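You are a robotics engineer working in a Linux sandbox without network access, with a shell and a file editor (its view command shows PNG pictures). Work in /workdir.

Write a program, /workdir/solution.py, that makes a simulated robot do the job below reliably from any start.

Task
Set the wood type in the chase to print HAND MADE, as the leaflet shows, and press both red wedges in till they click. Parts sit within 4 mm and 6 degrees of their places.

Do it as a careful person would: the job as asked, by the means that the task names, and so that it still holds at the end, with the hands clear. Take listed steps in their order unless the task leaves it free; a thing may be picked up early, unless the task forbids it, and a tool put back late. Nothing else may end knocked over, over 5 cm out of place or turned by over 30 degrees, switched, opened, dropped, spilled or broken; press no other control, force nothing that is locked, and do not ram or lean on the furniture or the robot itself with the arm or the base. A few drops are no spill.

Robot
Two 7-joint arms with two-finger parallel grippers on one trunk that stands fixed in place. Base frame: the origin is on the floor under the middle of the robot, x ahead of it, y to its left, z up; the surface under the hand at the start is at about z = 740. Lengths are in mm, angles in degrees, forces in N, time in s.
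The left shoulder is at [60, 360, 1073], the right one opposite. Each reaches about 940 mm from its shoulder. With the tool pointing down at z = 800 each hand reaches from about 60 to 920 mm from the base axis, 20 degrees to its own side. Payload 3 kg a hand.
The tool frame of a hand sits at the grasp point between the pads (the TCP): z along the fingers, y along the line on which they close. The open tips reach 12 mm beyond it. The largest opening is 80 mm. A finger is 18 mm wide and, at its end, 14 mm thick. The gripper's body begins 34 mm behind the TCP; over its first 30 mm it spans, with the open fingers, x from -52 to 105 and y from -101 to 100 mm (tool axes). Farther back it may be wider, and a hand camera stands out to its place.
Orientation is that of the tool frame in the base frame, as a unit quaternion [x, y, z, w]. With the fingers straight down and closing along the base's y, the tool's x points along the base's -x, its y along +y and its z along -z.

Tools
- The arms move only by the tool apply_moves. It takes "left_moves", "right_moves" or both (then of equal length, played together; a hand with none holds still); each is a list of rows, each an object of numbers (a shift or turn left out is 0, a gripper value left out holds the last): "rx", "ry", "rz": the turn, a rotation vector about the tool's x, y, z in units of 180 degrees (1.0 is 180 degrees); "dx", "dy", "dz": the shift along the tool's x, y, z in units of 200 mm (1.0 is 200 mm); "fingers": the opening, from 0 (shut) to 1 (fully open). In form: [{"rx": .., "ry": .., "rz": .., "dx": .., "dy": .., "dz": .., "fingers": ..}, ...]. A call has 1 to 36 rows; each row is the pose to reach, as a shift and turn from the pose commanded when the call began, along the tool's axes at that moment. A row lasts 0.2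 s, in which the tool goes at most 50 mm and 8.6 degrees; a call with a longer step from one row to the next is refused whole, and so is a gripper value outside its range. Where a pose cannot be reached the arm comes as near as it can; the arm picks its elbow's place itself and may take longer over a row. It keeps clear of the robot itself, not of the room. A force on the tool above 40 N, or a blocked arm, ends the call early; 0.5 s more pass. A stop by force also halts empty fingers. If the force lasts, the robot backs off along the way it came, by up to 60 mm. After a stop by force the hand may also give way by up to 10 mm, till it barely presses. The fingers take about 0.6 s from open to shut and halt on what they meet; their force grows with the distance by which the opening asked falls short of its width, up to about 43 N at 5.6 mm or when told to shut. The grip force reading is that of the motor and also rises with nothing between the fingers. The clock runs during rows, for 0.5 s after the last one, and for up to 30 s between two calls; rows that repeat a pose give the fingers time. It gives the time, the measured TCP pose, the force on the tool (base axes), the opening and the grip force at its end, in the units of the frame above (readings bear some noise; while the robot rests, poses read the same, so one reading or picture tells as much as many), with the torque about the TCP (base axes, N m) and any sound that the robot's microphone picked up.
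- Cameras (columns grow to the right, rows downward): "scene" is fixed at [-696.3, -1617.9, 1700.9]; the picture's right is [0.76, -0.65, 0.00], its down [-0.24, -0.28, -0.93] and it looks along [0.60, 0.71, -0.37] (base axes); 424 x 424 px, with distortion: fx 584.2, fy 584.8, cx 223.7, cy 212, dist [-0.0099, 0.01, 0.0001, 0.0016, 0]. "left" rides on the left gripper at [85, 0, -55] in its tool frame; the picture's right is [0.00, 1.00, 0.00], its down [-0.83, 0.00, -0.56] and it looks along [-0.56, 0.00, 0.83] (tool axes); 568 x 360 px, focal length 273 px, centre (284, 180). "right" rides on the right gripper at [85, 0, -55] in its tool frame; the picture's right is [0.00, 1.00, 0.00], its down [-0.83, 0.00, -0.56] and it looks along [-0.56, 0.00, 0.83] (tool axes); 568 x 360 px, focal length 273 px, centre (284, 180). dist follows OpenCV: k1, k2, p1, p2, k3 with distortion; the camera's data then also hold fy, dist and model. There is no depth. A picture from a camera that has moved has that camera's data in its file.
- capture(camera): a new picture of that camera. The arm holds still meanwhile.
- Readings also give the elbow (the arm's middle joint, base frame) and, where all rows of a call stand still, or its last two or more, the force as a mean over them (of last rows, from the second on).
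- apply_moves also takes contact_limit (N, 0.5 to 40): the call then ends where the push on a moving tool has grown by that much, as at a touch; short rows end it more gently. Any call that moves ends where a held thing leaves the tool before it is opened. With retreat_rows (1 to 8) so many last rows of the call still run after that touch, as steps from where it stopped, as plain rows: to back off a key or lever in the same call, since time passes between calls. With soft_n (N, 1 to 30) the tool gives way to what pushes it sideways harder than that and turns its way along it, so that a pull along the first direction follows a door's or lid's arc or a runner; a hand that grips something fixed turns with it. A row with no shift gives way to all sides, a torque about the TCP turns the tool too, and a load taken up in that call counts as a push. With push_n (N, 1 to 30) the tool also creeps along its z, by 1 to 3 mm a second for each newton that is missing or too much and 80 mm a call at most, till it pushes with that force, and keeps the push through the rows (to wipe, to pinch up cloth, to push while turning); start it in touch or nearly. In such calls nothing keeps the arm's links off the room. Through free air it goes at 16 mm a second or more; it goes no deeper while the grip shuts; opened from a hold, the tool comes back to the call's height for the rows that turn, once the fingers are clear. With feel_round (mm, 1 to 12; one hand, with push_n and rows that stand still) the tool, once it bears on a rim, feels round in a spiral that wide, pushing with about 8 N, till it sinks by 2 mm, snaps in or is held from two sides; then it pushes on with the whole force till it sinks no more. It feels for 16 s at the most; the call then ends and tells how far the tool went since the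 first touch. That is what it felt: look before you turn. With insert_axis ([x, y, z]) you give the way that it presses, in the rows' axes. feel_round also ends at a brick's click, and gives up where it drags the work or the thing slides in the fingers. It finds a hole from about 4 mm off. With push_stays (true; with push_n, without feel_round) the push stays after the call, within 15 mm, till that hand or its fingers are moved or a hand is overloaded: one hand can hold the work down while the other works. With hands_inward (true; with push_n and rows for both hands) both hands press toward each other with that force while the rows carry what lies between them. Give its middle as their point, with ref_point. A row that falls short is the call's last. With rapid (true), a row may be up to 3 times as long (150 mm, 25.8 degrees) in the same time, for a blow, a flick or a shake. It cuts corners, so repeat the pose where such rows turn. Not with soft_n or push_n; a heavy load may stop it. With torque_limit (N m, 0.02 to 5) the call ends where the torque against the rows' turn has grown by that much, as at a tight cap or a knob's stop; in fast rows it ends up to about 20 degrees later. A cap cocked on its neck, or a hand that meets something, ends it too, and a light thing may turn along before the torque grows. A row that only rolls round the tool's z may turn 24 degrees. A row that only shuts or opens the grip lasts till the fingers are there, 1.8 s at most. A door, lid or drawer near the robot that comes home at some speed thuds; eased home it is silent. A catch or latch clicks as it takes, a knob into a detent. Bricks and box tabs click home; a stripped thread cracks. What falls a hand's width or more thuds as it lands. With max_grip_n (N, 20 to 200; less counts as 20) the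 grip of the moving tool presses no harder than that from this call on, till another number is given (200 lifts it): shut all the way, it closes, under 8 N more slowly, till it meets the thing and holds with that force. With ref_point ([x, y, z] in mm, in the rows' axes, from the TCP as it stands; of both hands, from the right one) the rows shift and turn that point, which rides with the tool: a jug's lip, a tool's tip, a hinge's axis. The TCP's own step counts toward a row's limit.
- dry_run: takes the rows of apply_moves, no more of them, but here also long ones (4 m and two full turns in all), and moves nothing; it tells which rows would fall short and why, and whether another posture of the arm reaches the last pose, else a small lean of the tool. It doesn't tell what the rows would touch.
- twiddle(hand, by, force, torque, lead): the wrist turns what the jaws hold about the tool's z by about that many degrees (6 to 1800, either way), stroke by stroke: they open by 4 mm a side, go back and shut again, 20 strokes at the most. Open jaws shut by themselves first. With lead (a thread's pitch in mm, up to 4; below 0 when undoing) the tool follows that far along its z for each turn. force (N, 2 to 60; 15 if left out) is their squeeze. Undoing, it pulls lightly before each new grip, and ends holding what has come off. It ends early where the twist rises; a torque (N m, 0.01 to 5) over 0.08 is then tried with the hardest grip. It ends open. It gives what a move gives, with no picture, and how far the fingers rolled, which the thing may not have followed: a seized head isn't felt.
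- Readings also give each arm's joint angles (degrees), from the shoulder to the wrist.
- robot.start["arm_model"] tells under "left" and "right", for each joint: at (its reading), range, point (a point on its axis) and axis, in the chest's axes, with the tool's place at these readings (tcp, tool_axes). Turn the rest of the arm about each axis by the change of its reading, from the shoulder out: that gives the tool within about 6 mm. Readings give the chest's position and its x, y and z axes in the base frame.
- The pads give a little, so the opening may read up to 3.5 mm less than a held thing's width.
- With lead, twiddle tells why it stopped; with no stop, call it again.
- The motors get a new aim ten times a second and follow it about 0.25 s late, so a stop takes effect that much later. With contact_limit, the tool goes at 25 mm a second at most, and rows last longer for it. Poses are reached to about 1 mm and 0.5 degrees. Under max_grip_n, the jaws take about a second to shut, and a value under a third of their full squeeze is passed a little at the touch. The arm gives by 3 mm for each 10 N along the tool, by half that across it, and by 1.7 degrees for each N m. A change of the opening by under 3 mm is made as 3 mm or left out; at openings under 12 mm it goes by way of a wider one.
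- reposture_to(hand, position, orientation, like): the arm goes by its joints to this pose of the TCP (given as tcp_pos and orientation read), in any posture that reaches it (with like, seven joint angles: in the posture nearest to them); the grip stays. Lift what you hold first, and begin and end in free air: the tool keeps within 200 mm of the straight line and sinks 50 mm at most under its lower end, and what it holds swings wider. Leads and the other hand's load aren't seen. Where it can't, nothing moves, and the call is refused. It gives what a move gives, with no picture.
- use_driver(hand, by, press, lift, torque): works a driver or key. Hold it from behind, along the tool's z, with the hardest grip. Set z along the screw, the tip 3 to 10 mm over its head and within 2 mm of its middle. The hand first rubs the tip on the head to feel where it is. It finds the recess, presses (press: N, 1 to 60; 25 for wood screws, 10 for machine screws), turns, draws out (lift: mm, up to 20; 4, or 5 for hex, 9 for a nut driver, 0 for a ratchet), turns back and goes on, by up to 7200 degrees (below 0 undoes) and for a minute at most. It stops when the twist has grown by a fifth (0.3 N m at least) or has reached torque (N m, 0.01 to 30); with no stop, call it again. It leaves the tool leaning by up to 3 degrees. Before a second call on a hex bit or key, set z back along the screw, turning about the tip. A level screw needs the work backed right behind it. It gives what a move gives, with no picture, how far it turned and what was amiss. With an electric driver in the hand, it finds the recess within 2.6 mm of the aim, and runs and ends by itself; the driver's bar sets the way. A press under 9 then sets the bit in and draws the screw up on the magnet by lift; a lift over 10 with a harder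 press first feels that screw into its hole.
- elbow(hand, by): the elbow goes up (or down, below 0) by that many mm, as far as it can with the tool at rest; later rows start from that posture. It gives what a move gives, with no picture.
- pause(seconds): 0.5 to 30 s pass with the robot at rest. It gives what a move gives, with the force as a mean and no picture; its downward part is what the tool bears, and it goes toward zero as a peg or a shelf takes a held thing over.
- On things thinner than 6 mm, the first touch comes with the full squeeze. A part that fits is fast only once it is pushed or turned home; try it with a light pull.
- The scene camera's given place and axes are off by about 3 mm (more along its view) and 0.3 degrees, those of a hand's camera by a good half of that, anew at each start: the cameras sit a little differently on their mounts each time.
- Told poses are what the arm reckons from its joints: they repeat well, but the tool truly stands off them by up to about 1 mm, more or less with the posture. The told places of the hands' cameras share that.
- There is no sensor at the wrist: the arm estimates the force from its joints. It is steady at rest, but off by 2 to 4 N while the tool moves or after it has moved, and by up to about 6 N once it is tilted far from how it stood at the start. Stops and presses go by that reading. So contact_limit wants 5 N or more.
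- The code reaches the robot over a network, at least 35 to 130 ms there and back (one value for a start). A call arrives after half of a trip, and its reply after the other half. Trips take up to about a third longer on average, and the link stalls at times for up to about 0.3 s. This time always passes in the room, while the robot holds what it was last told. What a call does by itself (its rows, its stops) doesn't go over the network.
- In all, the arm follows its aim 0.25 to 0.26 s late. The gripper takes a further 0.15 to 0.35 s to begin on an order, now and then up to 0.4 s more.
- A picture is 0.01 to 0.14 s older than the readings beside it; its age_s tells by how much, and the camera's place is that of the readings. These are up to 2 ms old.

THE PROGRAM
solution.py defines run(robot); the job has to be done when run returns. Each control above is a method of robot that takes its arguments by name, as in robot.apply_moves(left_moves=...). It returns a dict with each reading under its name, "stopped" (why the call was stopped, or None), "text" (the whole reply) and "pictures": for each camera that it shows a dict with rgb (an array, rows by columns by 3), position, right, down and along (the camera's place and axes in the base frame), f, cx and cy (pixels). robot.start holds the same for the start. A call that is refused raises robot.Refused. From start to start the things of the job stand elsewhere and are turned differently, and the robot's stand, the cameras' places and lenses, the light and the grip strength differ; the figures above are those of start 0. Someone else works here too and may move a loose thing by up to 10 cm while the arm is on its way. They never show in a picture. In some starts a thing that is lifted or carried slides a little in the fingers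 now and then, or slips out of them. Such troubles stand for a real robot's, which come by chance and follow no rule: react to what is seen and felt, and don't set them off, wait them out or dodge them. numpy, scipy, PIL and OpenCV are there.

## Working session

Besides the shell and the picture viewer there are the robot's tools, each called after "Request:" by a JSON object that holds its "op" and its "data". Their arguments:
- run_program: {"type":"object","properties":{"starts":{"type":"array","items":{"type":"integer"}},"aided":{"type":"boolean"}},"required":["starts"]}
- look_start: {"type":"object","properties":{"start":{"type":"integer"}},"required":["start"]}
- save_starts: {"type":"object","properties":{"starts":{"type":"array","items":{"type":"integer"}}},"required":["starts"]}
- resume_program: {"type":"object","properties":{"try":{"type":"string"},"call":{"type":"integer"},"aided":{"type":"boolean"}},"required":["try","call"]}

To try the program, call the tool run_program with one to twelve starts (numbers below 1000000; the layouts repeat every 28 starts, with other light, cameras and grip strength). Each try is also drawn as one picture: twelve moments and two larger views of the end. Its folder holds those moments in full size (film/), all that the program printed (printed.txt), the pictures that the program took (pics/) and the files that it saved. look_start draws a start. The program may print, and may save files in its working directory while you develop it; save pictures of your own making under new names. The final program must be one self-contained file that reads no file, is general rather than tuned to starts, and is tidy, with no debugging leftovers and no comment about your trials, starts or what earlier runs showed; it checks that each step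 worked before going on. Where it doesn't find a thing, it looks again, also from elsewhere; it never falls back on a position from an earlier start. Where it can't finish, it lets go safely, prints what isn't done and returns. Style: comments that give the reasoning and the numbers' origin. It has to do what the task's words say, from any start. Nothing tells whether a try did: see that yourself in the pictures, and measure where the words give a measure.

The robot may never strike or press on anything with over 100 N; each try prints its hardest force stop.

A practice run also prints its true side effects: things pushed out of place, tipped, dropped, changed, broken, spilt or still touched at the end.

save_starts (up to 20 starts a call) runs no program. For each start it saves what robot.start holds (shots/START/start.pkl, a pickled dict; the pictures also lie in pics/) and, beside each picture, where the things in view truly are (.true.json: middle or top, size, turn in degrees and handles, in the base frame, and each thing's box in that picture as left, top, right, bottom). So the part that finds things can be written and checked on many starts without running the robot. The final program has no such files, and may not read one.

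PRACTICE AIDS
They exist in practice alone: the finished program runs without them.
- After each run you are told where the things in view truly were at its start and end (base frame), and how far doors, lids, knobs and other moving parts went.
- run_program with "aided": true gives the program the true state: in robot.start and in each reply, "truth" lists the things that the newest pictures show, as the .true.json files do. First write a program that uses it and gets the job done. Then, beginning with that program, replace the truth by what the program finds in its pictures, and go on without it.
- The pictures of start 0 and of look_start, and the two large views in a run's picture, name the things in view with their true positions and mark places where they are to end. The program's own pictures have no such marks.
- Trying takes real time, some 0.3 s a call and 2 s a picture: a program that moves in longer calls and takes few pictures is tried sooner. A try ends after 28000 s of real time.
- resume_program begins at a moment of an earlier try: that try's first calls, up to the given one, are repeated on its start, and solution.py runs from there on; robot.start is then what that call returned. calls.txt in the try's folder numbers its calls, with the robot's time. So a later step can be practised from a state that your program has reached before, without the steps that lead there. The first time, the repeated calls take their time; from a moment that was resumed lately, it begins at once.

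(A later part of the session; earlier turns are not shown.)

```bash
cd /workdir && cat src/c_finders.py src/c_stray.py
```

```text
# ---------------------------------------------------------------------------------------------------------------
# Finding things
# ---------------------------------------------------------------------------------------------------------------
def draw_glyph(name, scale=10):
    """The raised part of a block's face as a mask, scale pixels to the mm; rows run along y."""
    def pixels(points):
        return np.round((np.array(points) + (14, 20)) * scale).astype(np.int32)

    mask, field = np.zeros((2, 40 * scale + 1, 28 * scale + 1), np.uint8)
    if name == 'leaf':
        cv2.fillPoly(mask, [pixels(LEAF_HALF + [(-x, y) for x, y in LEAF_HALF[::-1]])], 1)
    else:
        cv2.polylines(mask, [pixels(stroke) for stroke in STROKES[name]], False, 1, round(STROKE * scale))
    cv2.rectangle(field, pixels((-11.5, -17)), pixels((11.5, 17)), 1, -1)
    return mask & field


def unit_rows(rows):
    rows = rows - rows.mean(-1, keepdims=True)
    return rows / (np.linalg.norm(rows, axis=-1, keepdims=True) + 1e-6)


# A face is compared with the glyphs every 2 mm, halfway up the relief.
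FACE = lifted(grid((-13, -19), (13, 19), 2.0).reshape(-1, 2), SIZES['block'][2] + RELIEF / 2)
RAISED = np.array([cv2.GaussianBlur(np.float32(draw_glyph(name)), (0, 0), 8) for name in GLYPHS])
WOODS = (LABEL['block'], LABEL['bar'])


def colours_of(kind):
    """The labels that a kind of part may get.  In glare a bar is as pale as a block, in shade a block is as dark."""
    return list(WOODS) if kind in ('block', 'bar') else [LABEL[kind]]


def bare_wood(sight=(0, 0, 1)):
    """Where each glyph leaves wood to be seen along this line of sight.  From aslant, its flanks hide some too."""
    places = FACE[:, :2] + np.linspace(-0.5, 0.5, 3)[:, None, None] * RELIEF * np.divide(sight[:2], sight[2])
    columns, rows = np.moveaxis(np.clip(np.round((places + (14, 20)) * 10).astype(int), 0, (280, 400)), 2, 0)
    return 1 - RAISED[:, rows, columns].max(1)


def read_block(view, T, slack=2.0):
    """The best reading of a block that stands at T either way round, give or take slack mm and 3 degrees a mm.

    Its score is 1 at best, and below 0.6 where there is no block.
    """
    readings = []
    for lie in (T, T @ pose(yaw=180)):
        turns = np.array([lie @ pose(yaw=3 * turn) for turn in np.arange(-slack, slack + 0.5)])
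        shifts = grid((-slack, -slack), (slack, slack), 1.0).reshape(-1, 2)
        poses = np.concatenate([pose(*shift) @ turns for shift in shifts])
        pixels = view.project(np.einsum('nij,kj->nki', poses[:, :3, :3], FACE) + poses[:, None, :3, 3])
        bare = bare_wood(apply(inverse(lie), view.eye) - FACE.mean(0))
        wood_share = np.isin(view.sample(view.label, pixels), WOODS) @ ((bare > 0.9).T / (bare > 0.9).sum(1))
        scores = unit_rows(view.sample(view.wood, pixels)) @ unit_rows(bare).T * np.minimum(wood_share / 0.85, 1) ** 2
        where, glyph = np.unravel_index(scores.argmax(), scores.shape)
        readings.append(Part(GLYPHS[glyph], poses[where], float(scores.max())))
    return max(readings, key=lambda block: block.score)


def find_blocks(view, z):
    """Upright blocks that stand at the height z: the glyphs are tried wherever there is enough wood."""
    level = z + FACE[0, 2]
    reach = 1.25 * (view.eye[2] - level)   # seen more aslant, the relief hides too much of the face
    places = view.ground(1.0, reach + 25)
    pixels = view.project(lifted(places, level))
    wood, labels = view.sample(view.wood, pixels), view.sample(view.label, pixels)
    likely = cv2.blur(np.float32(np.isin(labels, WOODS)), (29, 29)) > 0.18
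    likely &= cv2.blur(np.float32(labels == UNSEEN), (29, 29)) < 0.05
    likely &= np.linalg.norm(places - view.eye[:2], axis=2) < reach
    rows, columns = (26 + 2 * index for index in np.nonzero(likely[26:-26:2, 26:-26:2]))
    if not len(rows):
        return []
    spots, yaws, scores = places[rows, columns], np.arange(0, 180, 10.0), []
    faces = unit_rows(np.vstack([bare_wood(), bare_wood()[:, ::-1]]))   # either way round
    for yaw in yaws:
        right, up = np.round(apply(pose(yaw=yaw), FACE)[:, :2]).astype(int).T
        seen = wood.take((rows * wood.shape[1] + columns)[:, None] + up * wood.shape[1] + right)
        scores.append((unit_rows(seen) @ faces.T).max(1))
    best, turn = np.max(scores, axis=0), yaws[np.argmax(scores, axis=0)]
    tried, blocks = [], []
    while best.max() > 0.5:
        i = best.argmax()
        tried.append(read_block(view, pose(*spots[i], z, turn[i])))
        best[np.linalg.norm(spots - spots[i], axis=1) < 7] = 0
    for block in sorted(tried, key=lambda block: -block.score):
        if block.score > 0.68 and all(distance(block.T, other.T) > 24 for other in blocks):
            blocks.append(block)
    return blocks


def match_rectangles(layers, places, yaws):
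    """The best place and turn of a pattern.  Each layer is a map of evidence with its rectangles and weights."""
    cell = places[0, 1, 0] - places[0, 0, 0]
    half = max(np.hypot(*np.maximum(np.abs(low), np.abs(high))) for _, shapes in layers for low, high, _ in shapes)
    half = np.ceil(half / cell) * cell
    offsets = lifted(grid((-half, -half), (half, half), cell), 0)
    best = (-np.inf, None, None)
    for yaw in yaws:
        local = apply(pose(yaw=-yaw), offsets)[..., :2]
        score = 0
        for evidence, shapes in layers:
            kernel = sum(weight * np.clip(np.minimum(local - low, high - local) / cell + 0.5, 0, 1).prod(2)
                         for low, high, weight in shapes)
            score = score + cv2.filter2D(evidence, -1, np.float32(kernel * cell ** 2), borderType=cv2.BORDER_CONSTANT)
        if score.max() > best[0]:
            best = (float(score.max()), places.reshape(-1, 2)[score.argmax()], yaw)
    return best


def find_plain(view, z, kind):
    """Bars, sticks or wedges that lie at the height z.

    A place lies under a thing only if the thing's colour shows there both at its top and at its foot; that
    takes the side faces out of the outline.
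    """
    x, y, height = SIZES[kind]
    places = view.ground(2.0, 2 * (view.eye[2] - z))
    top, foot = view.plan(places, z + height - 1), view.plan(places, z + 2)
    colours = colours_of(kind)
    under = np.isin(top, colours) & np.isin(foot, colours)
    beside = ~(np.isin(top, colours + [UNSEEN]) & np.isin(foot, colours + [UNSEEN]))
    evidence = np.float32(under) - beside
    boxes = cv2.connectedComponentsWithStats(np.uint8(under))[2]
    shapes = [((-x / 2, -y / 2), (x / 2, y / 2), 1.5), ((-x / 2 - 4, -y / 2 - 4), (x / 2 + 4, y / 2 + 4), -0.5)]
    found = []
    for left, up, wide, high, cells in boxes[1:]:
        crop = np.s_[max(up - 20, 0):up + high + 20, max(left - 20, 0):left + wide + 20]
        while 0.25 < cells * 4 / (x * y) < 4:
            score, place, yaw = match_rectangles([(evidence[crop], shapes)], places[crop], np.arange(0, 180, 360 / x))
            score /= x * y + 0.5 * ((x + 8) * (y + 8) - x * y)
            if score < 0.45:
                break
            found.append(Part(kind, pose(*place, z, yaw), score))
            taken = found[-1].box().gap(lifted(places[crop], z + 5)) < 2
            evidence[crop][taken] = -1
            cells -= taken.sum()
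    return found


def find_chase(views, places):
    """The chase, from its grey rim with table round it; the red in the pockets tells which way it faces."""
    def evidence(name, z):
        labels = np.array([view.plan(places, TABLE + z) for view in views])
        seen = (labels != UNSEEN).sum(0)
        return np.float32((2.0 * (labels == LABEL[name]).sum(0) - seen) / np.maximum(seen, 1))

    outer, inner = np.array(OUTER), np.array(INNER)
    rim = [(-outer, outer, 1), (-inner, inner, -1)]
    round_it = [(-outer - 20, outer + 20, 1), (-outer - 8, outer + 8, -1)]
    marks = [((x - MARK_HALF, MARK_Y[0]), (x + MARK_HALF, MARK_Y[1]), 3) for x in POCKETS]
    layers = [(evidence('grey', RIM), rim), (evidence('table', RIM / 2), round_it),
              (np.maximum(evidence('wedge', FLOOR) + 0.7, 0), marks)]
    score, place, yaw = match_rectangles(layers, places, np.arange(0, 360, 4))
    return pose(*place, TABLE, yaw), score / (4 * (outer.prod() - inner.prod()))


def find_leaflet(views):
    """The room that the leaflet takes up.  Its foot is where no picture shows the table, but something pale."""
    places = grid((600, -600), (1200, 600), 3.0)
    labels = np.array([view.plan(places, TABLE) for view in views])
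    table = (labels == LABEL['table']).any(0)
    evidence = np.float32((labels == LABEL['grey']).any(0) & ~table) - table
    shapes = [((0, -LEAFLET_HALF), (60, LEAFLET_HALF), 2), ((-20, -LEAFLET_HALF - 20), (60, LEAFLET_HALF + 20), -1)]
    _, place, yaw = match_rectangles([(evidence, shapes)], places, np.arange(-20, 20.1, 1))
    return Box(pose(*place, TABLE, yaw, LEAFLET_LEAN), (0, -LEAFLET_HALF, -150), (300, LEAFLET_HALF, 300))
# A part may rest on any of its faces.  The plain parts look the same on opposite ones, and a bar can't stay on end.
LIES = [pose(), pose(roll=90), pose(pitch=90), pose(roll=-90), pose(pitch=-90), pose(pitch=180)]
LIE_COUNT = {'bar': 2, 'stick': 2, 'wedge': 3, 'block': 6}


def surface(part):
    """Points all over a part, from its middle; each one's normal times its area; and whether it has the part's hue."""
    rows = []
    for axis, side in itertools.product(range(3), (-1, 1)):
        if part.kind == 'block' and (axis, side) == (2, 1):
            rows += [(point - (0, 0, part.size[2] / 2), (0, 0, 4), bare)
                     for point, bare in zip(FACE, bare_wood()[GLYPHS.index(part.name)])]
            continue
        ticks = [(np.arange(count) + 0.5) / count - 0.5 for count in np.minimum(part.size // 3.5, 24)]
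        ticks[axis] = [side / 2]
        points = np.array(list(itertools.product(*ticks))) * part.size
        normal = np.eye(3)[axis] * side * part.size.prod() / part.size[axis] / len(points)
        rows += [(point, normal, 1) for point in points]
    return [np.float32(column) for column in zip(*rows)]


def foresee(view, kind, known, chase):
    """Where a picture should show the hue of this kind of part, if it held nothing but the known things."""
    boxes = [part.box(relief=False) for part in known if colours_of(part.kind) == colours_of(kind)]
    boxes += [Box(chase, (x - MARK_HALF, MARK_Y[0], FLOOR), (x + MARK_HALF, MARK_Y[1], FLOOR))
              for x in POCKETS if kind == 'wedge']
    image = np.zeros(view.label.shape, np.uint8)
    for box in boxes:
        image |= view.silhouette(box.corners())
    for block in (part for part in known if part.kind == 'block'):
        glyph = np.argwhere(draw_glyph(block.name, 3))[:, ::-1] / 3 - block.size[:2] / 2
        for z in block.size[2] + np.linspace(0, RELIEF, 3):
            pixels = np.round(view.project(apply(block.T, lifted(glyph, z)))).astype(int)
            columns, rows = np.clip(pixels, 0, np.array(image.shape[::-1]) - 1).T
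            image[rows, columns] = 0
    return image


def find_stray(views, part, known, chase):
    """A part that lies anyhow, within 70 mm of where it was last: its pose, and a score of 1 at best.

    A pose scores by how much better the pictures agree with it than with the known things alone.  For each face
    that may be up, poses are drawn at random, and then again and again round the best ones.
    """
    points, normals, coloured = surface(part)
    maps = []
    for view in views:
        # Blur lends a bright part's hue to the dark pixels beside it; its true outline is at half its strength.
        strength = np.abs(view.wood)
        seen = np.isin(view.label, colours_of(part.kind)) & (strength > 0.45 * cv2.dilate(strength, np.ones((5, 5))))
        seen = np.where(seen, 1, -1) * (view.label != UNSEEN)
        seen[[0, -1]] = seen[:, [0, -1]] = 0
        maps.append(np.float32(np.dstack([seen, seen * foresee(view, part.kind, known, chase)])))
    corners = np.array(list(itertools.product((-0.5, 0.5), repeat=3))) * part.size

    def gains(turns, middles, blur):
        total = whole = 0
        for view, seen in zip(views, maps):
            local = np.float32(view.to_camera[:3, :3] @ turns), np.float32(apply(view.to_camera, middles))
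            rays = points @ local[0].transpose(0, 2, 1) + local[1][:, None]
            seen = view.sample(cv2.GaussianBlur(seen, (0, 0), blur), view.centre + view.f * rays[..., :2] / rays[..., 2:])
            sight = np.einsum('nij,ni->nj', local[0], -local[1] / np.linalg.norm(local[1], axis=1, keepdims=True))
            areas = np.maximum(sight @ normals.T, 0)
            total, whole = total + (areas * (coloured * seen[..., 0] - seen[..., 1])).sum(1), whole + areas.sum(1)
        return total, total / whole

    def height(turns):
        return TABLE - (turns[:, 2] @ corners.T).min(1)

    swept = np.sqrt(part.size @ part.size - part.size ** 2) / 2   # how far the corners lie from each axis
    random, found = np.random.default_rng(0), []
    for lie in LIES[:LIE_COUNT[part.kind]]:
        count = 6000
        turns = Rotation.from_euler('ZYX', random.uniform(-1, 1, (count, 3)) * (180, 15, 15), degrees=True)
        turns = turns.as_matrix() @ lie[:3, :3]
        middles = np.c_[part.T[:2, 3] + random.uniform(-70, 70, (count, 2)), height(turns) + random.uniform(0, 28, count)]
        for spread, kept in zip(np.geomspace(5, 0.4, 16), np.geomspace(150, 8, 16).astype(int)):
            best = np.argsort(-gains(turns, middles, 0.7 + 0.4 * spread)[0])[:kept]
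            best = np.resize(best, 700)
            steps = spread * random.normal(size=(700, 6)) * (np.arange(700) >= kept)[:, None]
            turns = turns[best] @ Rotation.from_rotvec(steps[:, 3:] * 55 / swept, degrees=True).as_matrix()
            middles = middles[best] + steps[:, :3]
            middles[:, 2] = np.maximum(middles[:, 2], height(turns))
        gain, share = gains(turns, middles, 0.7)
        best, T = gain.argmax(), pose()
        T[:3, :3], T[:3, 3] = turns[best], middles[best]
        found.append((gain[best], share[best], T @ pose(z=-part.size[2] / 2)))
    return found
```

```bash
cd /workdir && cat src/d_arm.py src/e_bench.py src/f_slots.py
```

```text
# ---------------------------------------------------------------------------------------------------------------
# The arms.  A hand's pose is that of its tool, turned over so that z points up: y is the line on which the
# fingers close, and the camera stands out toward -x.
# ---------------------------------------------------------------------------------------------------------------
DOWN = pose(pitch=180)
STEEP = 19.0   # pitched by this, the hand has its camera look down at 75 degrees
ROW_TIME, ROW_TURN = 0.2, 8.0
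OUT_OF_REACH = 'out of reach'
BRISK, EASY, SLOW = 220.0, 120.0, 25.0   # mm/s: on the way, near things, and where something may be touched
# The wrist lies 207 mm behind the TCP and 88 mm to the shoulder's side of it, and gets 720 mm from the shoulder.
# It bends up by 33 degrees and turns 164 either way from its middle; some of that is kept to spare.
WRIST_BACK, WRIST_ASIDE, WRIST_REACH, WRIST_BEND, WRIST_TURN = 207.0, 88.0, 720.0, -26.0, 150.0


def hand_points(opening):
    """Points on the underside of a hand and on its fingers, in the hand's frame."""
    # A finger grows thicker by a fifth of the height above its pad.
    fingers = [(x, side * (opening / 2 + share * (FINGER_THICK + max(z - 4, 0) / 5)), z)
               for side in (-1, 1) for share in (0, 1 / 3, 2 / 3, 1) for x in np.linspace(-PAD_HALF, PAD_HALF, 5)
               for z in (-TIP, -6, 0, 8, 16)]
    # The body is a slab that tapers toward the fingers; the camera stands out on one side, a small box on the other.
    body = [(x, y, z) for thick, wide, z in ((24, 92, 34), (32, 102, 43), (32, 102, 70), (32, 102, 100))
            for x in (-thick, 0, thick) for y in np.linspace(-wide, wide, 15)]
    camera = [(x, y, z) for x in (-105, -90, -75, -55, 52) for y in (-20, 0, 20) for z in (38, 80)]
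    return np.array(fingers + body + camera)


class Arm:
    def __init__(self, robot, side):
        self.robot, self.side, self.sign = robot, side, 1 if side == 'left' else -1
        self.shoulder = np.array([60.0, 360.0 * self.sign, 1073.0])
        self.rest = pose(340, 440 * self.sign, 1100)   # high up beside the shoulder, out of the other arm's way
        self.mount, self.cast = MOUNT, np.zeros(2)
        self.load = None   # the part in the fingers and its grip
        self.clicks = 0
        self.read(robot.start)
        self.aim = self.hand
        # A picture tells where its camera was, with a fixed error that shows while the arm is at rest.
        self.told_off = robot.start['pictures'][side]['position'] - (self.hand @ DOWN @ MOUNT)[:3, 3]

    def read(self, reply):
        tool = pose(*reply[self.side + '_tcp_pos'])
        tool[:3, :3] = Rotation.from_quat(reply[self.side + '_orientation']).as_matrix()
        self.hand, self.opening = tool @ DOWN, reply[self.side + '_grip_width']
        self.clicks += any(word in str(reply.get('heard')) for word in ('snap', 'click'))

    def holds(self):
        """Whether the load is still in the fingers."""
        return self.opening > self.load[1].width - 5

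    def bearing(self, hand):
        x, y = hand[:2, 3] - self.shoulder[:2]
        return float(np.degrees(np.arctan2(y, x)))

    def twist(self, hand):
        """About how far the last joint stands from its middle."""
        return wrap(heading(hand) - self.bearing(hand) + 45 * self.sign)

    def stretch(self, hand):
        """How far the wrist lies from the shoulder."""
        arm = hand[:3, 3] + WRIST_BACK * hand[:3, 2] - self.shoulder
        along = arm @ hand[:3, 2]
        return float(np.hypot(along, np.sqrt(arm @ arm - along ** 2) - WRIST_ASIDE))

    def bend(self, hand):
        """About how far the wrist is bent down from the forearm's line; the arm's links are 327 and 393 mm long."""
        span = min(self.stretch(hand), 719.0)
        outward = pose(yaw=self.bearing(hand))[:3, 0]
        lean = -np.arcsin(hand[:3, 2] @ outward)
        wrist = hand[2, 3] + WRIST_BACK * hand[2, 2] - WRIST_ASIDE * np.sin(lean)
        forearm = (np.arcsin(np.clip((self.shoulder[2] - wrist) / span, -1, 1))
                   + np.arccos(min((393 ** 2 + span ** 2 - 327 ** 2) / (2 * 393 * span), 1)))
        return float(78 - np.degrees(forearm + lean))

    def reaches(self, hand, spare=10.0):
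        return (self.stretch(hand) < WRIST_REACH - spare and abs(self.twist(hand)) < WRIST_TURN
                and self.bend(hand) > WRIST_BEND)

    def line(self, start, goal, speed=BRISK):
        """A pose for each row of a straight move.  The hand turns the way round that its last joint allows."""
        turn = self.twist(goal) - self.twist(start) + wrap(self.bearing(goal) - self.bearing(start))
        first, last = (difference(pose(*T[:3, 3], heading(T)), T) for T in (start, goal))
        shift = goal[:3, 3] - start[:3, 3]
        rows = max(np.linalg.norm(shift) / (speed * ROW_TIME),
                   np.hypot(turn, np.linalg.norm(last - first)) / (ROW_TURN * min(1, speed / EASY)), 1)
        return [nudged(pose(*(start[:3, 3] + share * shift), heading(start) + share * turn),
                       first + share * (last - first)) for share in np.linspace(0, 1, int(np.ceil(rows)) + 1)[1:]]

    def go(self, *goals, speed=BRISK, opening=None, wait=0, **options):
        """Move through the goals, then wait some rows.  Returns why the move was cut short, or None."""
        poses = [self.aim]
        for goal in goals:
            poses += self.line(poses[-1], goal, speed)
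        poses = poses[1:] + poses[-1:] * wait
        while poses:
            rows = []
            for hand in poses[:36]:
                step = difference(self.aim @ DOWN, hand @ DOWN)
                if np.linalg.norm(step[3:]) > 170:   # a rotation vector would flip over at 180 degrees
                    break
                row = dict(zip(('dx', 'dy', 'dz', 'rx', 'ry', 'rz'), map(float, step / np.repeat((200, 180), 3))))
                rows.append(row if opening is None else dict(row, fingers=float(min(opening / 80, 1))))
            reply = self.robot.apply_moves(**{self.side + '_moves': rows}, **options)
            self.read(reply)
            stopped = reply['stopped'] or (OUT_OF_REACH if OUT_OF_REACH in reply['text'] else None)
            if stopped:   # the robot then takes the pose that it got to as its aim
                self.aim = self.hand
                return stopped
            self.aim, poses = poses[len(rows) - 1], poses[len(rows):]
        return None

    def rise(self, height, opening=None):
        """Go straight up, and then set the fingers if an opening is given."""
        self.go(pose(z=height) @ self.aim, speed=EASY)
        if np.abs(difference(self.aim, self.hand)).max() > 2:   # a press leaves the robot's own aim deeper
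            self.aim = self.hand
        if opening:
            self.go(self.aim, opening=opening, wait=2)

    def swing(self, hand):
        """Go to a pose by the joints, with the elbow on top.

        In straight moves the elbow wanders, till a joint comes to its end; this sets it right again.
        """
        like = [-self.sign * self.bearing(hand), 5, 0, 135, 0, 45, self.sign * self.twist(hand) - 45]
        orientation = Rotation.from_matrix((hand @ DOWN)[:3, :3]).as_quat().tolist()
        try:
            self.read(self.robot.reposture_to(hand=self.side, position=hand[:3, 3].tolist(), orientation=orientation,
                                              like=like))
        except self.robot.Refused:
            self.go(hand)
        self.aim = hand if np.abs(difference(hand, self.hand)).max() < 2 else self.hand

    def drawn_in(self, hand):
        """An upright pose near this one from which a swing can't meet the leaflet, nor sink to the table's things."""
        out = hand[:2, 3] - self.shoulder[:2]
        place = self.shoulder[:2] + out * min(1, 520 / np.linalg.norm(out))
        return pose(*place, max(hand[2, 3], TABLE + 110), heading(hand))

    def picture(self):
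        """A picture of the hand's camera, and the tool's pose as it was taken."""
        picture = self.robot.capture(camera=self.side)['pictures'][self.side]
        camera = pose(*(picture['position'] - self.told_off))
        axes = np.array([picture['right'], picture['down'], picture['along']]).T
        camera[:3, :3] = Rotation.from_matrix(axes).as_matrix()
        return picture, camera @ inverse(MOUNT)

    def look(self, opening=None):
        return View(*self.picture(), self.mount, self.opening if opening is None else opening, self.cast)

    def calibrate(self, pictures):
        """Learn the camera's colour cast and true place from pictures of the table, taken with open fingers."""
        self.cast = table_hue(pictures)
        shifts = [true_mount(picture, self.opening, self.cast) for picture in pictures]
        shifts = [shift for shift, support in shifts if support > 0.5]
        if shifts:
            self.mount = pose(*np.median(shifts, axis=0)) @ MOUNT
# ---------------------------------------------------------------------------------------------------------------
# What is known of the table
# ---------------------------------------------------------------------------------------------------------------
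def same_thing(a, b):
    """Whether two sightings take up the same room."""
    return min(a.box().gap(b.T[:3, 3] + (0, 0, 8)), b.box().gap(a.T[:3, 3] + (0, 0, 8))) < 3


def share_of(view, points, name):
    return float(np.mean(view.labels_at(points) == LABEL[name]))


def on_table(view, part):
    """Whether table shows on most sides of a sighting, as it doesn't round the floor's boards or a printed part."""
    ways = np.array([(x, y) for x in (-1, 0, 1) for y in (-1, 0, 1) if x or y])
    places = ways[:, None] * (part.size[:2] / 2 + np.arange(5, 50, 5)[:, None])
    labels = view.sample(view.label, view.project(apply(part.T, lifted(places, 0))))
    return np.isin(labels, (LABEL['table'], UNSEEN)).any(1).sum() > 5


def top_face(part):
    half = part.size[:2] / 2 - 2
    return apply(part.T, lifted(grid(-half, half, 4.0).reshape(-1, 2), part.size[2]))


def refine(view, part):
    """A sighting, fitted to the picture's edges.  A block's face is read again where its edges say it is."""
    guesses = [part.T @ pose(x) for x in ((0, -4, 4) if part.size[0] > 100 else (0,))]
    T, support = fit_part(view, part, guesses, (4, 4, 0.5, 0, 0, 4))
    if support < 0.4:
        return part
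    if part.kind == 'block':
        return read_block(view, T, 0.0)
    return Part(part.name, T, part.score)


def shows(view, part):
    """Whether a picture shows a part at its pose, within about 3 mm."""
    if part.kind == 'block':
        seen = read_block(view, part.T, 3.0)
        turn = wrap(heading(seen.T) - heading(part.T), 180 if part.name in SAME_BOTH_WAYS else 360)
        log('shows', part.name, seen.name, '%.2f' % seen.score, difference(part.T, seen.T)[[0, 1]], '%.0f' % turn)
        return seen.name == part.name and seen.score > 0.68 and abs(turn) < 8
    labels = view.labels_at(top_face(part))
    labels = labels[labels != UNSEEN]
    log('shows', part.name, len(labels), '%.2f' % np.isin(labels, colours_of(part.kind)).mean())
    return len(labels) > 10 and np.isin(labels, colours_of(part.kind)).mean() > 0.6


class Bench:
    def __init__(self):
        self.chase, self.leaflet = None, Box(pose(2000), (0, 0, 0), (1, 1, 1))   # out of the way till it is seen
        self.loose, self.set = [], []   # a set part's pose is kept in the chase's frame

    def note(self, view):
        """Bring the list of loose parts up to date.  Returns those that this picture shows."""
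        found = find_blocks(view, TABLE) + [part for kind in ('bar', 'stick', 'wedge')
                                            for part in find_plain(view, TABLE, kind)]
        whole_chase = Box(self.chase, (-OUTER[0], -OUTER[1], -5), (*OUTER, RIM))
        found = [refine(view, part) for part in found if whole_chase.gap(part.T[:3, 3]) > 0
                 and on_table(view, part) and self.leaflet.gap(part.T[:3, 3]) > 0]
        for part in found:
            part.score *= min(1.0, 250 / np.linalg.norm(part.T[:3, 3] - view.eye))   # a near sighting is worth more
        self.loose = [old for old in self.loose if share_of(view, top_face(old), 'table') < 0.6]
        for part in found:
            rivals = [old for old in self.loose if same_thing(old, part)]
            if all(part.score > old.score - 0.05 or old.kind != part.kind for old in rivals):
                self.loose = [old for old in self.loose if old not in rivals] + [part]
        return found

    def set_boxes(self):
        return [part.box(self.chase @ part.T) for part in self.set]

    def obstacles(self, but=None):
        return [part.box() for part in self.loose if part is not but] + self.set_boxes() + chase_boxes(self.chase)

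    def room(self, points, but=None):
        """The least distance of these points from the leaflet and from the things on the table."""
        low = points[points[:, 2] < TABLE + 60]
        gaps = [self.leaflet.gap(points).min() - 4]   # the leaflet's place is less well known
        if len(low):
            middle, radius = low.mean(0), np.linalg.norm(low - low.mean(0), axis=1).max()
            gaps += [box.gap(low).min() for box in self.obstacles(but) if box.gap(middle) < radius + 15]
        return min(gaps)

    def free_places(self, part):
        """Places on the table with room for the fingers, those that make the least detour for a part first."""
        places = grid((400, -420), (730, 420), 30.0).reshape(-1, 2)
        detour = sum(np.linalg.norm(places - T[:2, 3], axis=1) for T in (part.T, part.T, self.chase))
        gaps = np.min([box.gap(lifted(places, TABLE + 3)) for box in self.obstacles(but=part)], axis=0)
        return [places[i] for i in np.argsort(detour) if gaps[i] > 45]

    def has_room(self, part, T):
        """Whether a part can be put down at T without coming near anything else."""
        half = part.size[:2] / 2
        return self.room(apply(T, lifted(grid(-half, half, 4.0).reshape(-1, 2), 3)), but=part) > 10

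    def follow_type(self, view):
        """Bring the places of the set blocks up to date; the bars push them on."""
        for seen in find_blocks(view, self.chase[2, 3] + FLOOR):
            T = inverse(self.chase) @ seen.T
            for part in self.set:
                if part.name == seen.name and (np.abs(T[:2, 3] - part.T[:2, 3]) < (8, 25)).all():
                    part.T = pose(*T[:2, 3], FLOOR)

    def follow_chase(self, view, hiding=()):
        """Fit the chase to a picture.  False if it is not where it was."""
        level = pose(*self.chase[:2, 3], TABLE, heading(self.chase))
        hiding = list(hiding) + self.set_boxes() + chase_boxes(level)[1:]
        T, support, spread = fit_edges(view, CHASE_EDGES, level, (4, 4, 0.8, 0.25, 0.25, 2), hiding, (10, 6, 3, 2))
        self.last_fit = (support, spread)
        if support < 0.45 or spread[:2].max() > 1.5:
            return False
        self.chase = T
        return True
# ---------------------------------------------------------------------------------------------------------------
# Where the parts go, and how they are held
# ---------------------------------------------------------------------------------------------------------------
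TYPE_TOP = FLOOR + SIZES['block'][2] + RELIEF
CARRY = TYPE_TOP + 8.0   # a carried part's underside, over the table
SLIDE = RIM + 2.0        # at this height a part clears the rim, but can be pushed against its taller neighbours
HOVER = 55.0             # the hand looks at a part from this far above its grip
NIP = 1.5                # a part is pushed this far past its neighbour's face; arm and chase give way by that much
SHORT = 20.0             # a part that is set down this far short of its place leaves room for a finger behind it
DEEP = 3.0               # the fingertips' height on a part that is only moved on the table


class Slot:
    """A part's place in the chase, and the way into it, in the chase's frame.

    The chase leaves 2 mm of play, about as much as camera and arm may be off.  So a part comes down beside its
    place and is pushed against what is already there, before it goes down to the floor; shifts are the stations
    of that push.  tips is how high the fingertips are on the part, and they have to stay above the level clear.
    """

    def __init__(self, name, x, y, shifts, tips=11.0, clear=RIM, yaw=0.0):
        self.name, self.T, self.shifts = name, pose(x, y, FLOOR, yaw), np.array(shifts, float)
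        self.tips, self.clear = tips, clear
        self.above = pose(*shifts[0], CARRY - FLOOR) @ self.T
        self.rest = pose(*np.minimum(shifts[-1], 0)) @ self.T

    def way(self, failures=0):
        """The poses of the push, then the one on the floor.  After a failure it starts farther out and ends harder."""
        push = failures * np.sign(self.shifts[1] - self.shifts[0])
        shifts = [self.shifts[0] - 5 * push, *(self.shifts[1:] + push)]
        if self.name == 'stick':   # it has no neighbour, so its far end is dipped under the rim's top and pushed there
            half = SIZES['stick'][0] / 2
            way = [pose(*shift, 6) @ self.T @ pose(half, pitch=tilt) @ pose(-half)
                   for shift, tilt in zip(shifts + shifts[-1:], (5, 5, 0))]
        else:
            way = [pose(*shift, SLIDE - FLOOR) @ self.T for shift in shifts]
        return way + [pose(*shifts[-1]) @ self.T]


def leaflet_steps():
    """The slots in the leaflet's order.  Type is set mirrored, so each line reads from the side stick leftward."""
    def line(names, y, short):
        return [Slot(name, 48.0 - 28.0 * i, y, [(-8, -short), (NIP, -short)]) for i, name in enumerate(names)]

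    # The first bar is pushed home by the fingers.  The second bar pushes the second line home and then has no room
    # for a finger beside it, so it is held by its top, eased off the type and let fall the last 12 mm.
    return [Slot('stick', 71, 0.5, [(-2, -4), (-2, NIP)], yaw=90),
            *line(('H', 'A', 'N', 'D', 'leaf'), 46, 3),
            Slot('bar', -8, 18, [(-6, -SHORT), (NIP + 1, -SHORT)], tips=7, clear=FLOOR),
            *line(('leaf', 'M', 'A', 'D', 'E'), -10, SHORT),
            Slot('bar', -8, -38, [(-6, -SHORT - 6), (NIP + 1, NIP), (NIP + 1, -1.5)], tips=12.5, clear=TYPE_TOP),
            *(Slot('wedge', x, -56.5, [(0, -9), (0, NIP)], tips=12.5) for x in POCKETS)]


class Grip:
    """A way to hold a cuboid of this size: T is the hand's pose in the cuboid's frame."""

    def __init__(self, size, tips, turn, along, pitch, roll, aside=0.0):
        self.width, self.rolled = size[0 if turn % 180 else 1], roll != 0
        self.span = self.width + 12 * abs(np.sin(np.radians(roll)))   # what the fingers have to straddle
        T = pose(yaw=turn) @ pose(along, pitch=pitch, roll=roll) @ pose(y=-TIP * np.tan(np.radians(roll)))

        def tip_heights(apart):
            return apply(T, [[(x, y * apart, -TIP) for x in (-PAD_HALF, PAD_HALF)] for y in (-1, 1)])[..., 2].min(1)

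        lift = tips - tip_heights(self.span / 2 + 3 + FINGER_THICK).min()
        self.T = pose(0, aside, lift) @ T
        self.depth = size[2] - tips   # how far down the part the lower finger reaches, and how far the higher one
        self.bite = size[2] - lift - tip_heights(self.width / 2).max()
        self.cost = abs(pitch) + 1.5 * abs(roll) + 40 * abs(along) / size[1 if turn % 180 else 0]
        # To look at the part, the hand stays high enough for its camera to look down at 48 degrees or more.
        eye = (self.T @ DOWN @ MOUNT)[:3, 3] - (0, 0, size[2])
        self.rise = pose(z=max(HOVER, 1.1 * np.hypot(*eye[:2]) - eye[2]))


def setting_grips(slot):
    """Grips that fit into the chase, the plainest first.

    A pitched hand reaches farther and keeps off the leaflet, and its pads still lie flat on the part.
    """
    size, wedge = Part(slot.name, None).size, slot.name == 'wedge'
    choices = itertools.product((90, 270) if wedge else (0, 180), (0, -20, 20) if size[0] > 100 else (0,),
                                range(-15, 16, 5))
    aside = -4.0 if wedge else 0.0   # keeps the fingers off the bar beside a wedge
    return sorted((Grip(size, slot.tips, *choice, 0, aside) for choice in choices), key=lambda grip: grip.cost)


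def table_grips(size, tips=DEEP):
    """Grips that are good enough to move a thing on the table; for that the pads needn't lie flat."""
    long = size[0] > 100
    choices = itertools.product(range(0, 360, 180 if long else 90), range(-50, 51, 25) if long else (0, -5, 5),
                                range(-40, 41, 10), range(-20, 21, 10))
    return [grip for grip in (Grip(size, tips, *choice) for choice in choices) if grip.bite > 3.5]


def bare_fingers(slot, grip, x, y, z):
    """The hand, turned as for this grip, with its fingertips at this place beside a slot."""
    hand = slot.T @ grip.T
    tips = apply(hand, [(side * PAD_HALF, 0, -TIP) for side in (-1, 1)])
    return pose(*(slot.T[:2, 3] + (x, y) - tips[:, :2].mean(0)), z - tips[:, 2].min()) @ hand
```

```bash
cd /workdir && cat src/g_job.py
```

```text
# ---------------------------------------------------------------------------------------------------------------
# The job
# ---------------------------------------------------------------------------------------------------------------
class Trouble(Exception):
    """A step went wrong, and may be tried again."""


class Job:
    def __init__(self, robot):
        self.bench, self.slots = Bench(), leaflet_steps()
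        self.arms = [Arm(robot, 'left'), Arm(robot, 'right')]
        self.sought = None     # the part that is being handled, till it is known to lie well again
        self.refuge = None     # where the held part is put down if something goes wrong
        self.surveys, self.unsure = 0, True

    # -- Getting about ------------------------------------------------------------------------------------------
    def route(self, arm, goal):
        """Waypoints to a goal, or None.  Far out or near the leaflet, the hand draws back before it turns."""
        start, points = arm.aim, hand_points(80)[::3]
        if arm.load:
            part, grip = arm.load
            points = np.vstack([points, part.box(inverse(grip.T)).corners()])
        least = min([8.0] + [self.bench.leaflet.gap(apply(T, points)).min() - 1 for T in (start, goal)])
        for back in (0, 40, 80, 130, 200):
            stops = [pose(*-back * pose(yaw=arm.bearing(T))[:2, 0]) @ T for T in (start, goal) if back] + [goal]
            poses = [T for a, b in zip([start] + stops, stops) for T in arm.line(a, b)]
            if all(arm.stretch(T) < WRIST_REACH and self.bench.leaflet.gap(apply(T, points)).min() > least
                   for T in poses):
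                return stops
        return None

    def travel(self, arm, goal, **options):
        """Bring a hand, with what it holds, to a pose above the things on the table."""
        for last_try in (False, True):
            stops = self.route(arm, goal)
            stopped = arm.go(*stops, wait=1, **options) if stops else OUT_OF_REACH
            if not stopped:
                return
            if last_try or stopped != OUT_OF_REACH:
                raise Trouble(stopped)
            self.swing(arm, arm.drawn_in(goal))   # a joint has come to its end

    def move(self, arm, *goals, **options):
        stopped = arm.go(*goals, **options)
        if stopped:
            raise Trouble(stopped)

    def swing(self, arm, goal):
        start = arm.drawn_in(arm.aim)
        if np.abs(difference(arm.aim, start)).max() > 20:
            arm.go(*(self.route(arm, start) or [start]))
        arm.swing(goal)

    def park(self, arm):
        if distance(arm.aim, arm.rest) > 20:
            self.swing(arm, arm.rest)

    def approach(self, arm, goal):
        """Bring an empty hand to a pose, with the other arm out of the way."""
        self.park(self.arms[arm is self.arms[0]])
        if np.abs(difference(arm.aim, goal) / (3, 3, 6, 1, 1, 1)).max() > 40:
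            self.swing(arm, arm.drawn_in(goal))
        self.travel(arm, goal, opening=80)

    # -- Looking round ------------------------------------------------------------------------------------------
    def survey(self):
        """Eight pictures from 260 mm up cover the table.  Each survey takes them from other places than the last."""
        bench, views = self.bench, []
        shift = ((0, 0), (-60, 60), (-30, -70))[self.surveys % 3]
        self.surveys += 1
        for arm in self.arms:
            shots = []
            for x, y in np.add(((480, 400), (480, 135), (740, 135), (740, 400)), shift):
                (self.travel if shots else self.approach)(arm, pose(x, y * arm.sign, TABLE + 260, pitch=STEEP))
                shots.append(arm.picture())
            arm.calibrate([picture for picture, _ in shots])
            views += [View(*shot, arm.mount, arm.opening, arm.cast) for shot in shots]
        bench.leaflet = find_leaflet(views)
        bench.chase, score = find_chase(views, grid((250, -500), (1000, 500), 4.0))
        fitted = [bench.follow_chase(view) for view in views]
        log('chase score', score, fitted)
        if score < 1.0 or not any(fitted):   # a chase in full view scores over 2
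            raise Trouble('the chase is not to be seen')
        for view in views:
            bench.note(view)
        self.unsure = False

    def viewpoint(self, arm, place, back, aside):
        """A pose whose camera looks at a place from 230 mm up, and from at least so far back toward the shoulder."""
        for back in range(back, 400, 20):
            pitch = min(STEEP, 26 - np.degrees(np.arctan2(back, 230)))   # keeps the fingers from hiding the place
            hand = (pose(*place, TABLE + 230, arm.bearing(pose(*place))) @ pose(-back, aside, pitch=pitch)
                    @ pose(*MOUNT[:3, 3]))
            if arm.stretch(hand) < WRIST_REACH - 20 and self.bench.leaflet.gap(apply(hand, hand_points(80))).min() > 20:
                break
        return hand

    def look_round(self, place):
        """Four pictures of a place from different sides.  They cover 100 mm all round it."""
        arm, views = self.arms[int(place[1] < 0)], []
        for back, aside in ((100, -70), (10, -70), (10, 70), (100, 70)):
            (self.travel if views else self.approach)(arm, self.viewpoint(arm, place, back, aside))
            views.append(arm.look())
        return views

    # -- Choosing -----------------------------------------------------------------------------------------------
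    def leeway(self, arm, part, T, grip):
        """How much room there is for an arm to take a part at T with this grip, or to leave it there."""
        hand = T @ grip.T
        if not (arm.reaches(hand, spare=5) and arm.reaches(grip.rise @ hand, spare=5)):
            return -1.0
        return min(self.bench.room(apply(hand, hand_points(grip.span + 6)), but=part),
                   (WRIST_REACH - arm.stretch(hand)) / 3)

    def can_set(self, arm, slot, grip):
        hands = [self.bench.chase @ T @ grip.T for T in [slot.above, *slot.way()]]
        return (all(map(arm.reaches, hands))
                and self.bench.leaflet.gap(apply(hands[-1], hand_points(grip.width))).min() > 8)

    def direct_ways(self, part, T, slot):
        """Ways to take a part from T straight to its slot, as (arm, the part's pose, grip), the plainest first."""
        lies = [T, T @ pose(yaw=180)] if part.name in SAME_BOTH_WAYS else [T]
        for grip in setting_grips(slot):
            ways = [(arm, lie, grip) for arm in self.arms if self.can_set(arm, slot, grip)
                    for lie in lies if self.leeway(arm, part, lie, grip) > 2.5]
            yield from sorted(ways, key=lambda way: self.effort(*way, self.bench.chase @ slot.T))

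    def effort(self, arm, T, grip, goal):
        """Long reaches and wide turns of the wrist count against a way, and so does a change of arms."""
        ends = (T @ grip.T, goal @ grip.T)
        return (sum(max(arm.stretch(hand) - 600, 0) for hand in ends)
                + abs(arm.twist(ends[0]) - arm.twist(ends[1])) / 4 + 30 * (distance(arm.aim, arm.rest) < 20))

    def holds(self, part, grips):
        """The arms and grips that can take a part where it lies, the plain and roomy ones first."""
        holds = [(self.leeway(arm, part, part.T, grip), arm, grip) for grip in grips for arm in self.arms]
        holds.sort(key=lambda hold: hold[2].cost - 8 * min(hold[0], 6))
        return [(arm, grip) for leeway, arm, grip in holds if leeway > 0]

    def way_round(self, part, slot):
        """An arm and a grip that take a part to a free place, from which it can go straight to its slot."""
        holds = self.holds(part, table_grips(part.size))[:6]
        for place, turn in itertools.product(self.bench.free_places(part), (0, 45, -45, 90, -90)):
            T = pose(*place, TABLE, heading(part.T) + turn)
            hold = next((hold for hold in holds if self.leeway(hold[0], part, T, hold[1]) > 6), None)
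            if hold and self.bench.has_room(part, T) and any(self.direct_ways(part, T, slot)):
                return (*hold, T)
        return None

    def choose(self, slot):
        """Which part to fetch for a slot, and how: (part, arm, grip, place on the table or None for the slot)."""
        parts = sorted((part for part in self.bench.loose if part.name == slot.name),
                       key=lambda part: distance(part.T, self.bench.chase))
        for part in parts:
            for arm, part.T, grip in self.direct_ways(part, part.T, slot):
                return part, arm, grip, None
        for part in parts:
            way = self.way_round(part, slot)
            if way:
                return (part, *way)
        self.unsure = True
        raise Trouble('no grip reaches it' if parts else 'it is not to be seen')

    # -- Handling -----------------------------------------------------------------------------------------------
    def sight(self, part, arm, grip):
        """Look at a part from just above its grip.  Returns it as seen, or None if that grip no longer suits it."""
        self.approach(arm, grip.rise @ part.T @ grip.T)
        self.bench.loose.remove(part)
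        found = [new for new in self.bench.note(arm.look()) if new.name == part.name and distance(new.T, part.T) < 15]
        if not found:
            self.sought = part
            raise Trouble('it is no longer where it was')
        seen = found[0]
        if part.name in SAME_BOTH_WAYS and abs(wrap(heading(seen.T) - heading(part.T))) > 90:
            seen.T = seen.T @ pose(yaw=180)
        suits = abs(wrap(heading(seen.T) - heading(part.T))) < 12 and self.leeway(arm, seen, seen.T, grip) > 0
        return seen if suits else None

    def take(self, part, arm, grip):
        """Come down on a part with the fingers as wide as its neighbours allow, grip it and lift it."""
        bench, hand = self.bench, part.T @ grip.T
        bench.loose = [other for other in bench.loose if other is not part]
        self.sought, self.refuge = part, part.T
        opening = next((grip.span + extra for extra in ((8, 6) if grip.rolled else (14, 11, 8, 6))
                        if bench.room(apply(hand, hand_points(grip.span + extra))) > 3), grip.span + 5)
        self.move(arm, pose(z=grip.depth + 8) @ hand, speed=EASY, opening=opening, wait=3)
        self.move(arm, hand, speed=SLOW, contact_limit=10)
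        arm.go(hand, opening=0, wait=2)
        if not grip.width - 3.5 < arm.opening < grip.span + 1.5:   # the pads give by up to 3.5 mm
            width = arm.opening
            arm.go(hand, opening=opening, wait=3)
            raise Trouble('the fingers closed to %.1f mm' % width)
        arm.load = part, grip
        self.move(arm, pose(z=max(TABLE + CARRY - part.box().corners()[:, 2].min(), 10)) @ hand, speed=EASY)

    def measure_hold(self, arm):
        """Look at the part in the fingers.  Returns the picture, and the hand's pose in the part's frame."""
        part, grip = arm.load
        view = arm.look(grip.width)
        hand = view.tool @ DOWN
        # The pads fix the part along the line on which they close; it can slide and turn between them.
        along, across = np.eye(3)[[0, 1] if abs(grip.T[1, 1]) > 0.5 else [1, 0]]
        leeway = np.r_[0.3 + along + (0, 0, 1), 0.3 + 1.5 * across]
        guesses = [hand @ inverse(grip.T) @ pose(*(shift * along - (0, 0, slid)))
                   for slid in (0, 3, 6) for shift in (0, -3, 3)]
        T, support = fit_part(view, part, guesses, leeway, lit=False)
        log('hold', part.name, difference(guesses[0], T), '%.2f' % support, T[:3, 3])
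        return view, inverse(T) @ hand if support > 0.6 else grip.T

    def let_go(self, arm):
        part, grip = arm.load
        arm.go(arm.aim, opening=grip.span + 5, wait=2)
        arm.load = None
        arm.rise(HOVER + 15)

    def put_down(self, arm, T):
        """Put the held part down on the table."""
        part, grip = arm.load
        self.travel(arm, pose(z=CARRY) @ T @ grip.T, speed=EASY)
        self.move(arm, pose(z=12) @ T @ grip.T, speed=EASY)
        arm.go(pose(z=0.5) @ T @ grip.T, speed=SLOW, contact_limit=8)
        if not arm.holds():
            raise Trouble('it has slipped')
        self.let_go(arm)
        self.bench.loose.append(Part(part.name, T, 0.5))
        self.sought = None

    def seat(self, arm, slot, failures):
        """One try at bringing the held part from above its slot down into it.  True if it got there."""
        bench, (part, grip) = self.bench, arm.load
        self.travel(arm, bench.chase @ slot.above @ grip.T, speed=EASY)
        view, hold = self.measure_hold(arm)
        if not bench.follow_chase(view, [part.box(view.tool @ DOWN @ inverse(hold))]):
            self.unsure = True
            raise Trouble('the chase is not where it was')
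        tips = apply(hold, hand_points(grip.width))[:, 2].min()
        if tips > part.size[2] - 3:
            raise Trouble('it has slid too far in the fingers')
        lowest = max(slot.clear + 1 - tips, FLOOR + 0.5)
        sag = pose(*(arm.aim - view.tool @ DOWN)[:3, 3])   # the arm stands this far off its aim hereabouts
        first, *pushes, last = [sag @ bench.chase @ pose(z=max(lowest - T[2, 3], 0)) @ T @ hold
                                for T in slot.way(failures)]
        if not (arm.go(first, speed=SLOW, contact_limit=8) or arm.go(*pushes, speed=SLOW, wait=1)):
            # The hand goes down from where the push really left it, so that the part doesn't rub on its neighbour.
            arm.go(pose(*0.7 * (arm.hand - arm.aim)[:2, 3]) @ last, speed=SLOW, contact_limit=10)
        log('seat', part.name, 'lowest %.1f' % lowest, (arm.hand - last)[:3, 3].round(1), 'chase %.2f' % bench.last_fit[0], bench.chase[:3, 3], '%.1f' % heading(bench.chase))
        if not arm.holds():
            raise Trouble('it has slipped')
        if arm.hand[2, 3] - last[2, 3] < 3.5 and distance(arm.hand, last) < 6:
            return True
        self.move(arm, pose(z=first[2, 3] + CARRY - SLIDE - arm.aim[2, 3]) @ arm.aim, speed=EASY)
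        return False

    def touch(self, arm, hand):
        """Bring the shut fingers down toward a pose in the chase's frame.  Returns how far above it they stopped."""
        hand = self.bench.chase @ hand
        over = pose(z=TABLE + CARRY + 5 + TIP - hand[2, 3]) @ hand
        self.travel(arm, pose(z=20) @ over, speed=EASY, opening=0)
        self.move(arm, over, speed=EASY, wait=2)
        arm.go(hand, speed=SLOW, contact_limit=8)
        return arm.hand[2, 3] - hand[2, 3]

    def push_home(self, arm, slot, grip):
        """Push the first bar up to the first line with the back of the shut fingers."""
        behind = -SIZES['bar'][1] / 2 - FINGER_THICK
        start, end, eased = (bare_fingers(slot, grip, 0, behind + y, FLOOR + 4) for y in (-SHORT - 6, NIP, -3))
        if self.touch(arm, start) > 3.5:
            raise Trouble('something is in the way behind the bar')
        self.move(arm, self.bench.chase @ end, self.bench.chase @ end, self.bench.chase @ eased, speed=SLOW)
        arm.rise(HOVER + 20, opening=40)

    def feel_bar(self, arm, slot, grip):
        """Feel whether the second bar has fallen to the floor; its left end might have caught on the rim."""
        height = self.touch(arm, bare_fingers(slot, grip, -45, -7, FLOOR + SIZES['bar'][2] - 2)) - 2
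        log('bar height', height)
        arm.rise(HOVER + 5, opening=40)
        if height > 3.5:
            raise Trouble('it lies too high')

    def press(self, arm, clicks):
        """Push down on a wedge till the arm has heard more than so many clicks.  Push fits take 30 N at most."""
        for force in (22, 30):
            if arm.clicks == clicks:
                arm.go(arm.aim, wait=5, push_n=force)
        return arm.clicks > clicks

    def put_in(self, arm, slot):
        """Bring the held part into its slot, and make sure that it is there."""
        bench, (part, grip), clicks = self.bench, arm.load, arm.clicks
        if not any(self.seat(arm, slot, failures) for failures in range(3)):
            raise Trouble('it does not go down into its place')
        if part.kind == 'wedge':
            log('pressed', self.press(arm, clicks))
        self.let_go(arm)
        part.T = bench.chase @ slot.rest
        if part.kind == 'wedge' and arm.clicks == clicks:   # it may have slid in the fingers; press on its top
            self.touch(arm, bare_fingers(slot, grip, 0, -2, FLOOR + part.size[2] - 3))
            clicked = self.press(arm, clicks)
            arm.rise(HOVER + 15, opening=40)
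            if not clicked:
                raise Trouble('it does not click')
        elif part.kind == 'bar' and slot.clear == FLOOR:
            self.push_home(arm, slot, grip)
            part.T = bench.chase @ slot.T
        elif part.kind == 'bar':
            self.feel_bar(arm, slot, grip)
        view = arm.look()
        bench.follow_chase(view, [part.box()])
        bench.follow_type(view)
        if not shows(view, part):
            raise Trouble('it is not to be seen in its place')
        self.count_as_set(part)

    def count_as_set(self, part):
        self.bench.set.append(Part(part.name, inverse(self.bench.chase) @ part.T))
        self.sought = None

    # -- Troubles -----------------------------------------------------------------------------------------------
    def empty_hands(self):
        for arm in self.arms:
            if arm.load and not arm.holds():
                part, grip = arm.load
                part.T, arm.load = arm.hand @ inverse(grip.T), None
            if arm.load:
                self.put_down(arm, self.refuge)
            elif arm.aim[2, 3] < TABLE + 70:
                arm.rise(HOVER)

    def seek(self, slot):
        """Find the part again that has slipped or was moved."""
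        bench, part = self.bench, self.sought
        views = self.look_round(part.T[:2, 3])
        self.sought = None
        for view in views:
            bench.follow_chase(view)
            bench.follow_type(view)
            log('seek', [(p.name, p.T[:2, 3].round().tolist()) for p in bench.note(view)])

    def fill(self, slot):
        """Fill the next slot.  After a trouble the robot empties its hands, looks again and starts afresh."""
        filled, reason = len(self.bench.set), 'it keeps being moved'
        for _ in range(12):
            try:
                self.empty_hands()
                if self.unsure:
                    self.survey()
                if self.sought:
                    self.seek(slot)
                if len(self.bench.set) == filled:
                    self.fetch(slot)
            except Trouble as trouble:
                reason = trouble
                log('TROUBLE', slot.name, trouble)
            if len(self.bench.set) > filled:
                return
        raise Trouble(reason)

    def fetch(self, slot):
        """Take a part to its slot, or else to a place from which it can go there."""
        part, arm, grip, place = self.choose(slot)
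        log('==', slot.name, arm.side, part.T[:2, 3], 'cost %.0f' % grip.cost, None if place is None else place[:2, 3])
        part = self.sight(part, arm, grip)
        if part:
            self.take(part, arm, grip)
            if place is None:
                self.put_in(arm, slot)
            else:
                self.put_down(arm, place)


def run(robot):
    job = Job(robot)
    for slot in job.slots:
        job.fill(slot)
    for arm in job.arms:
        job.park(arm)
```

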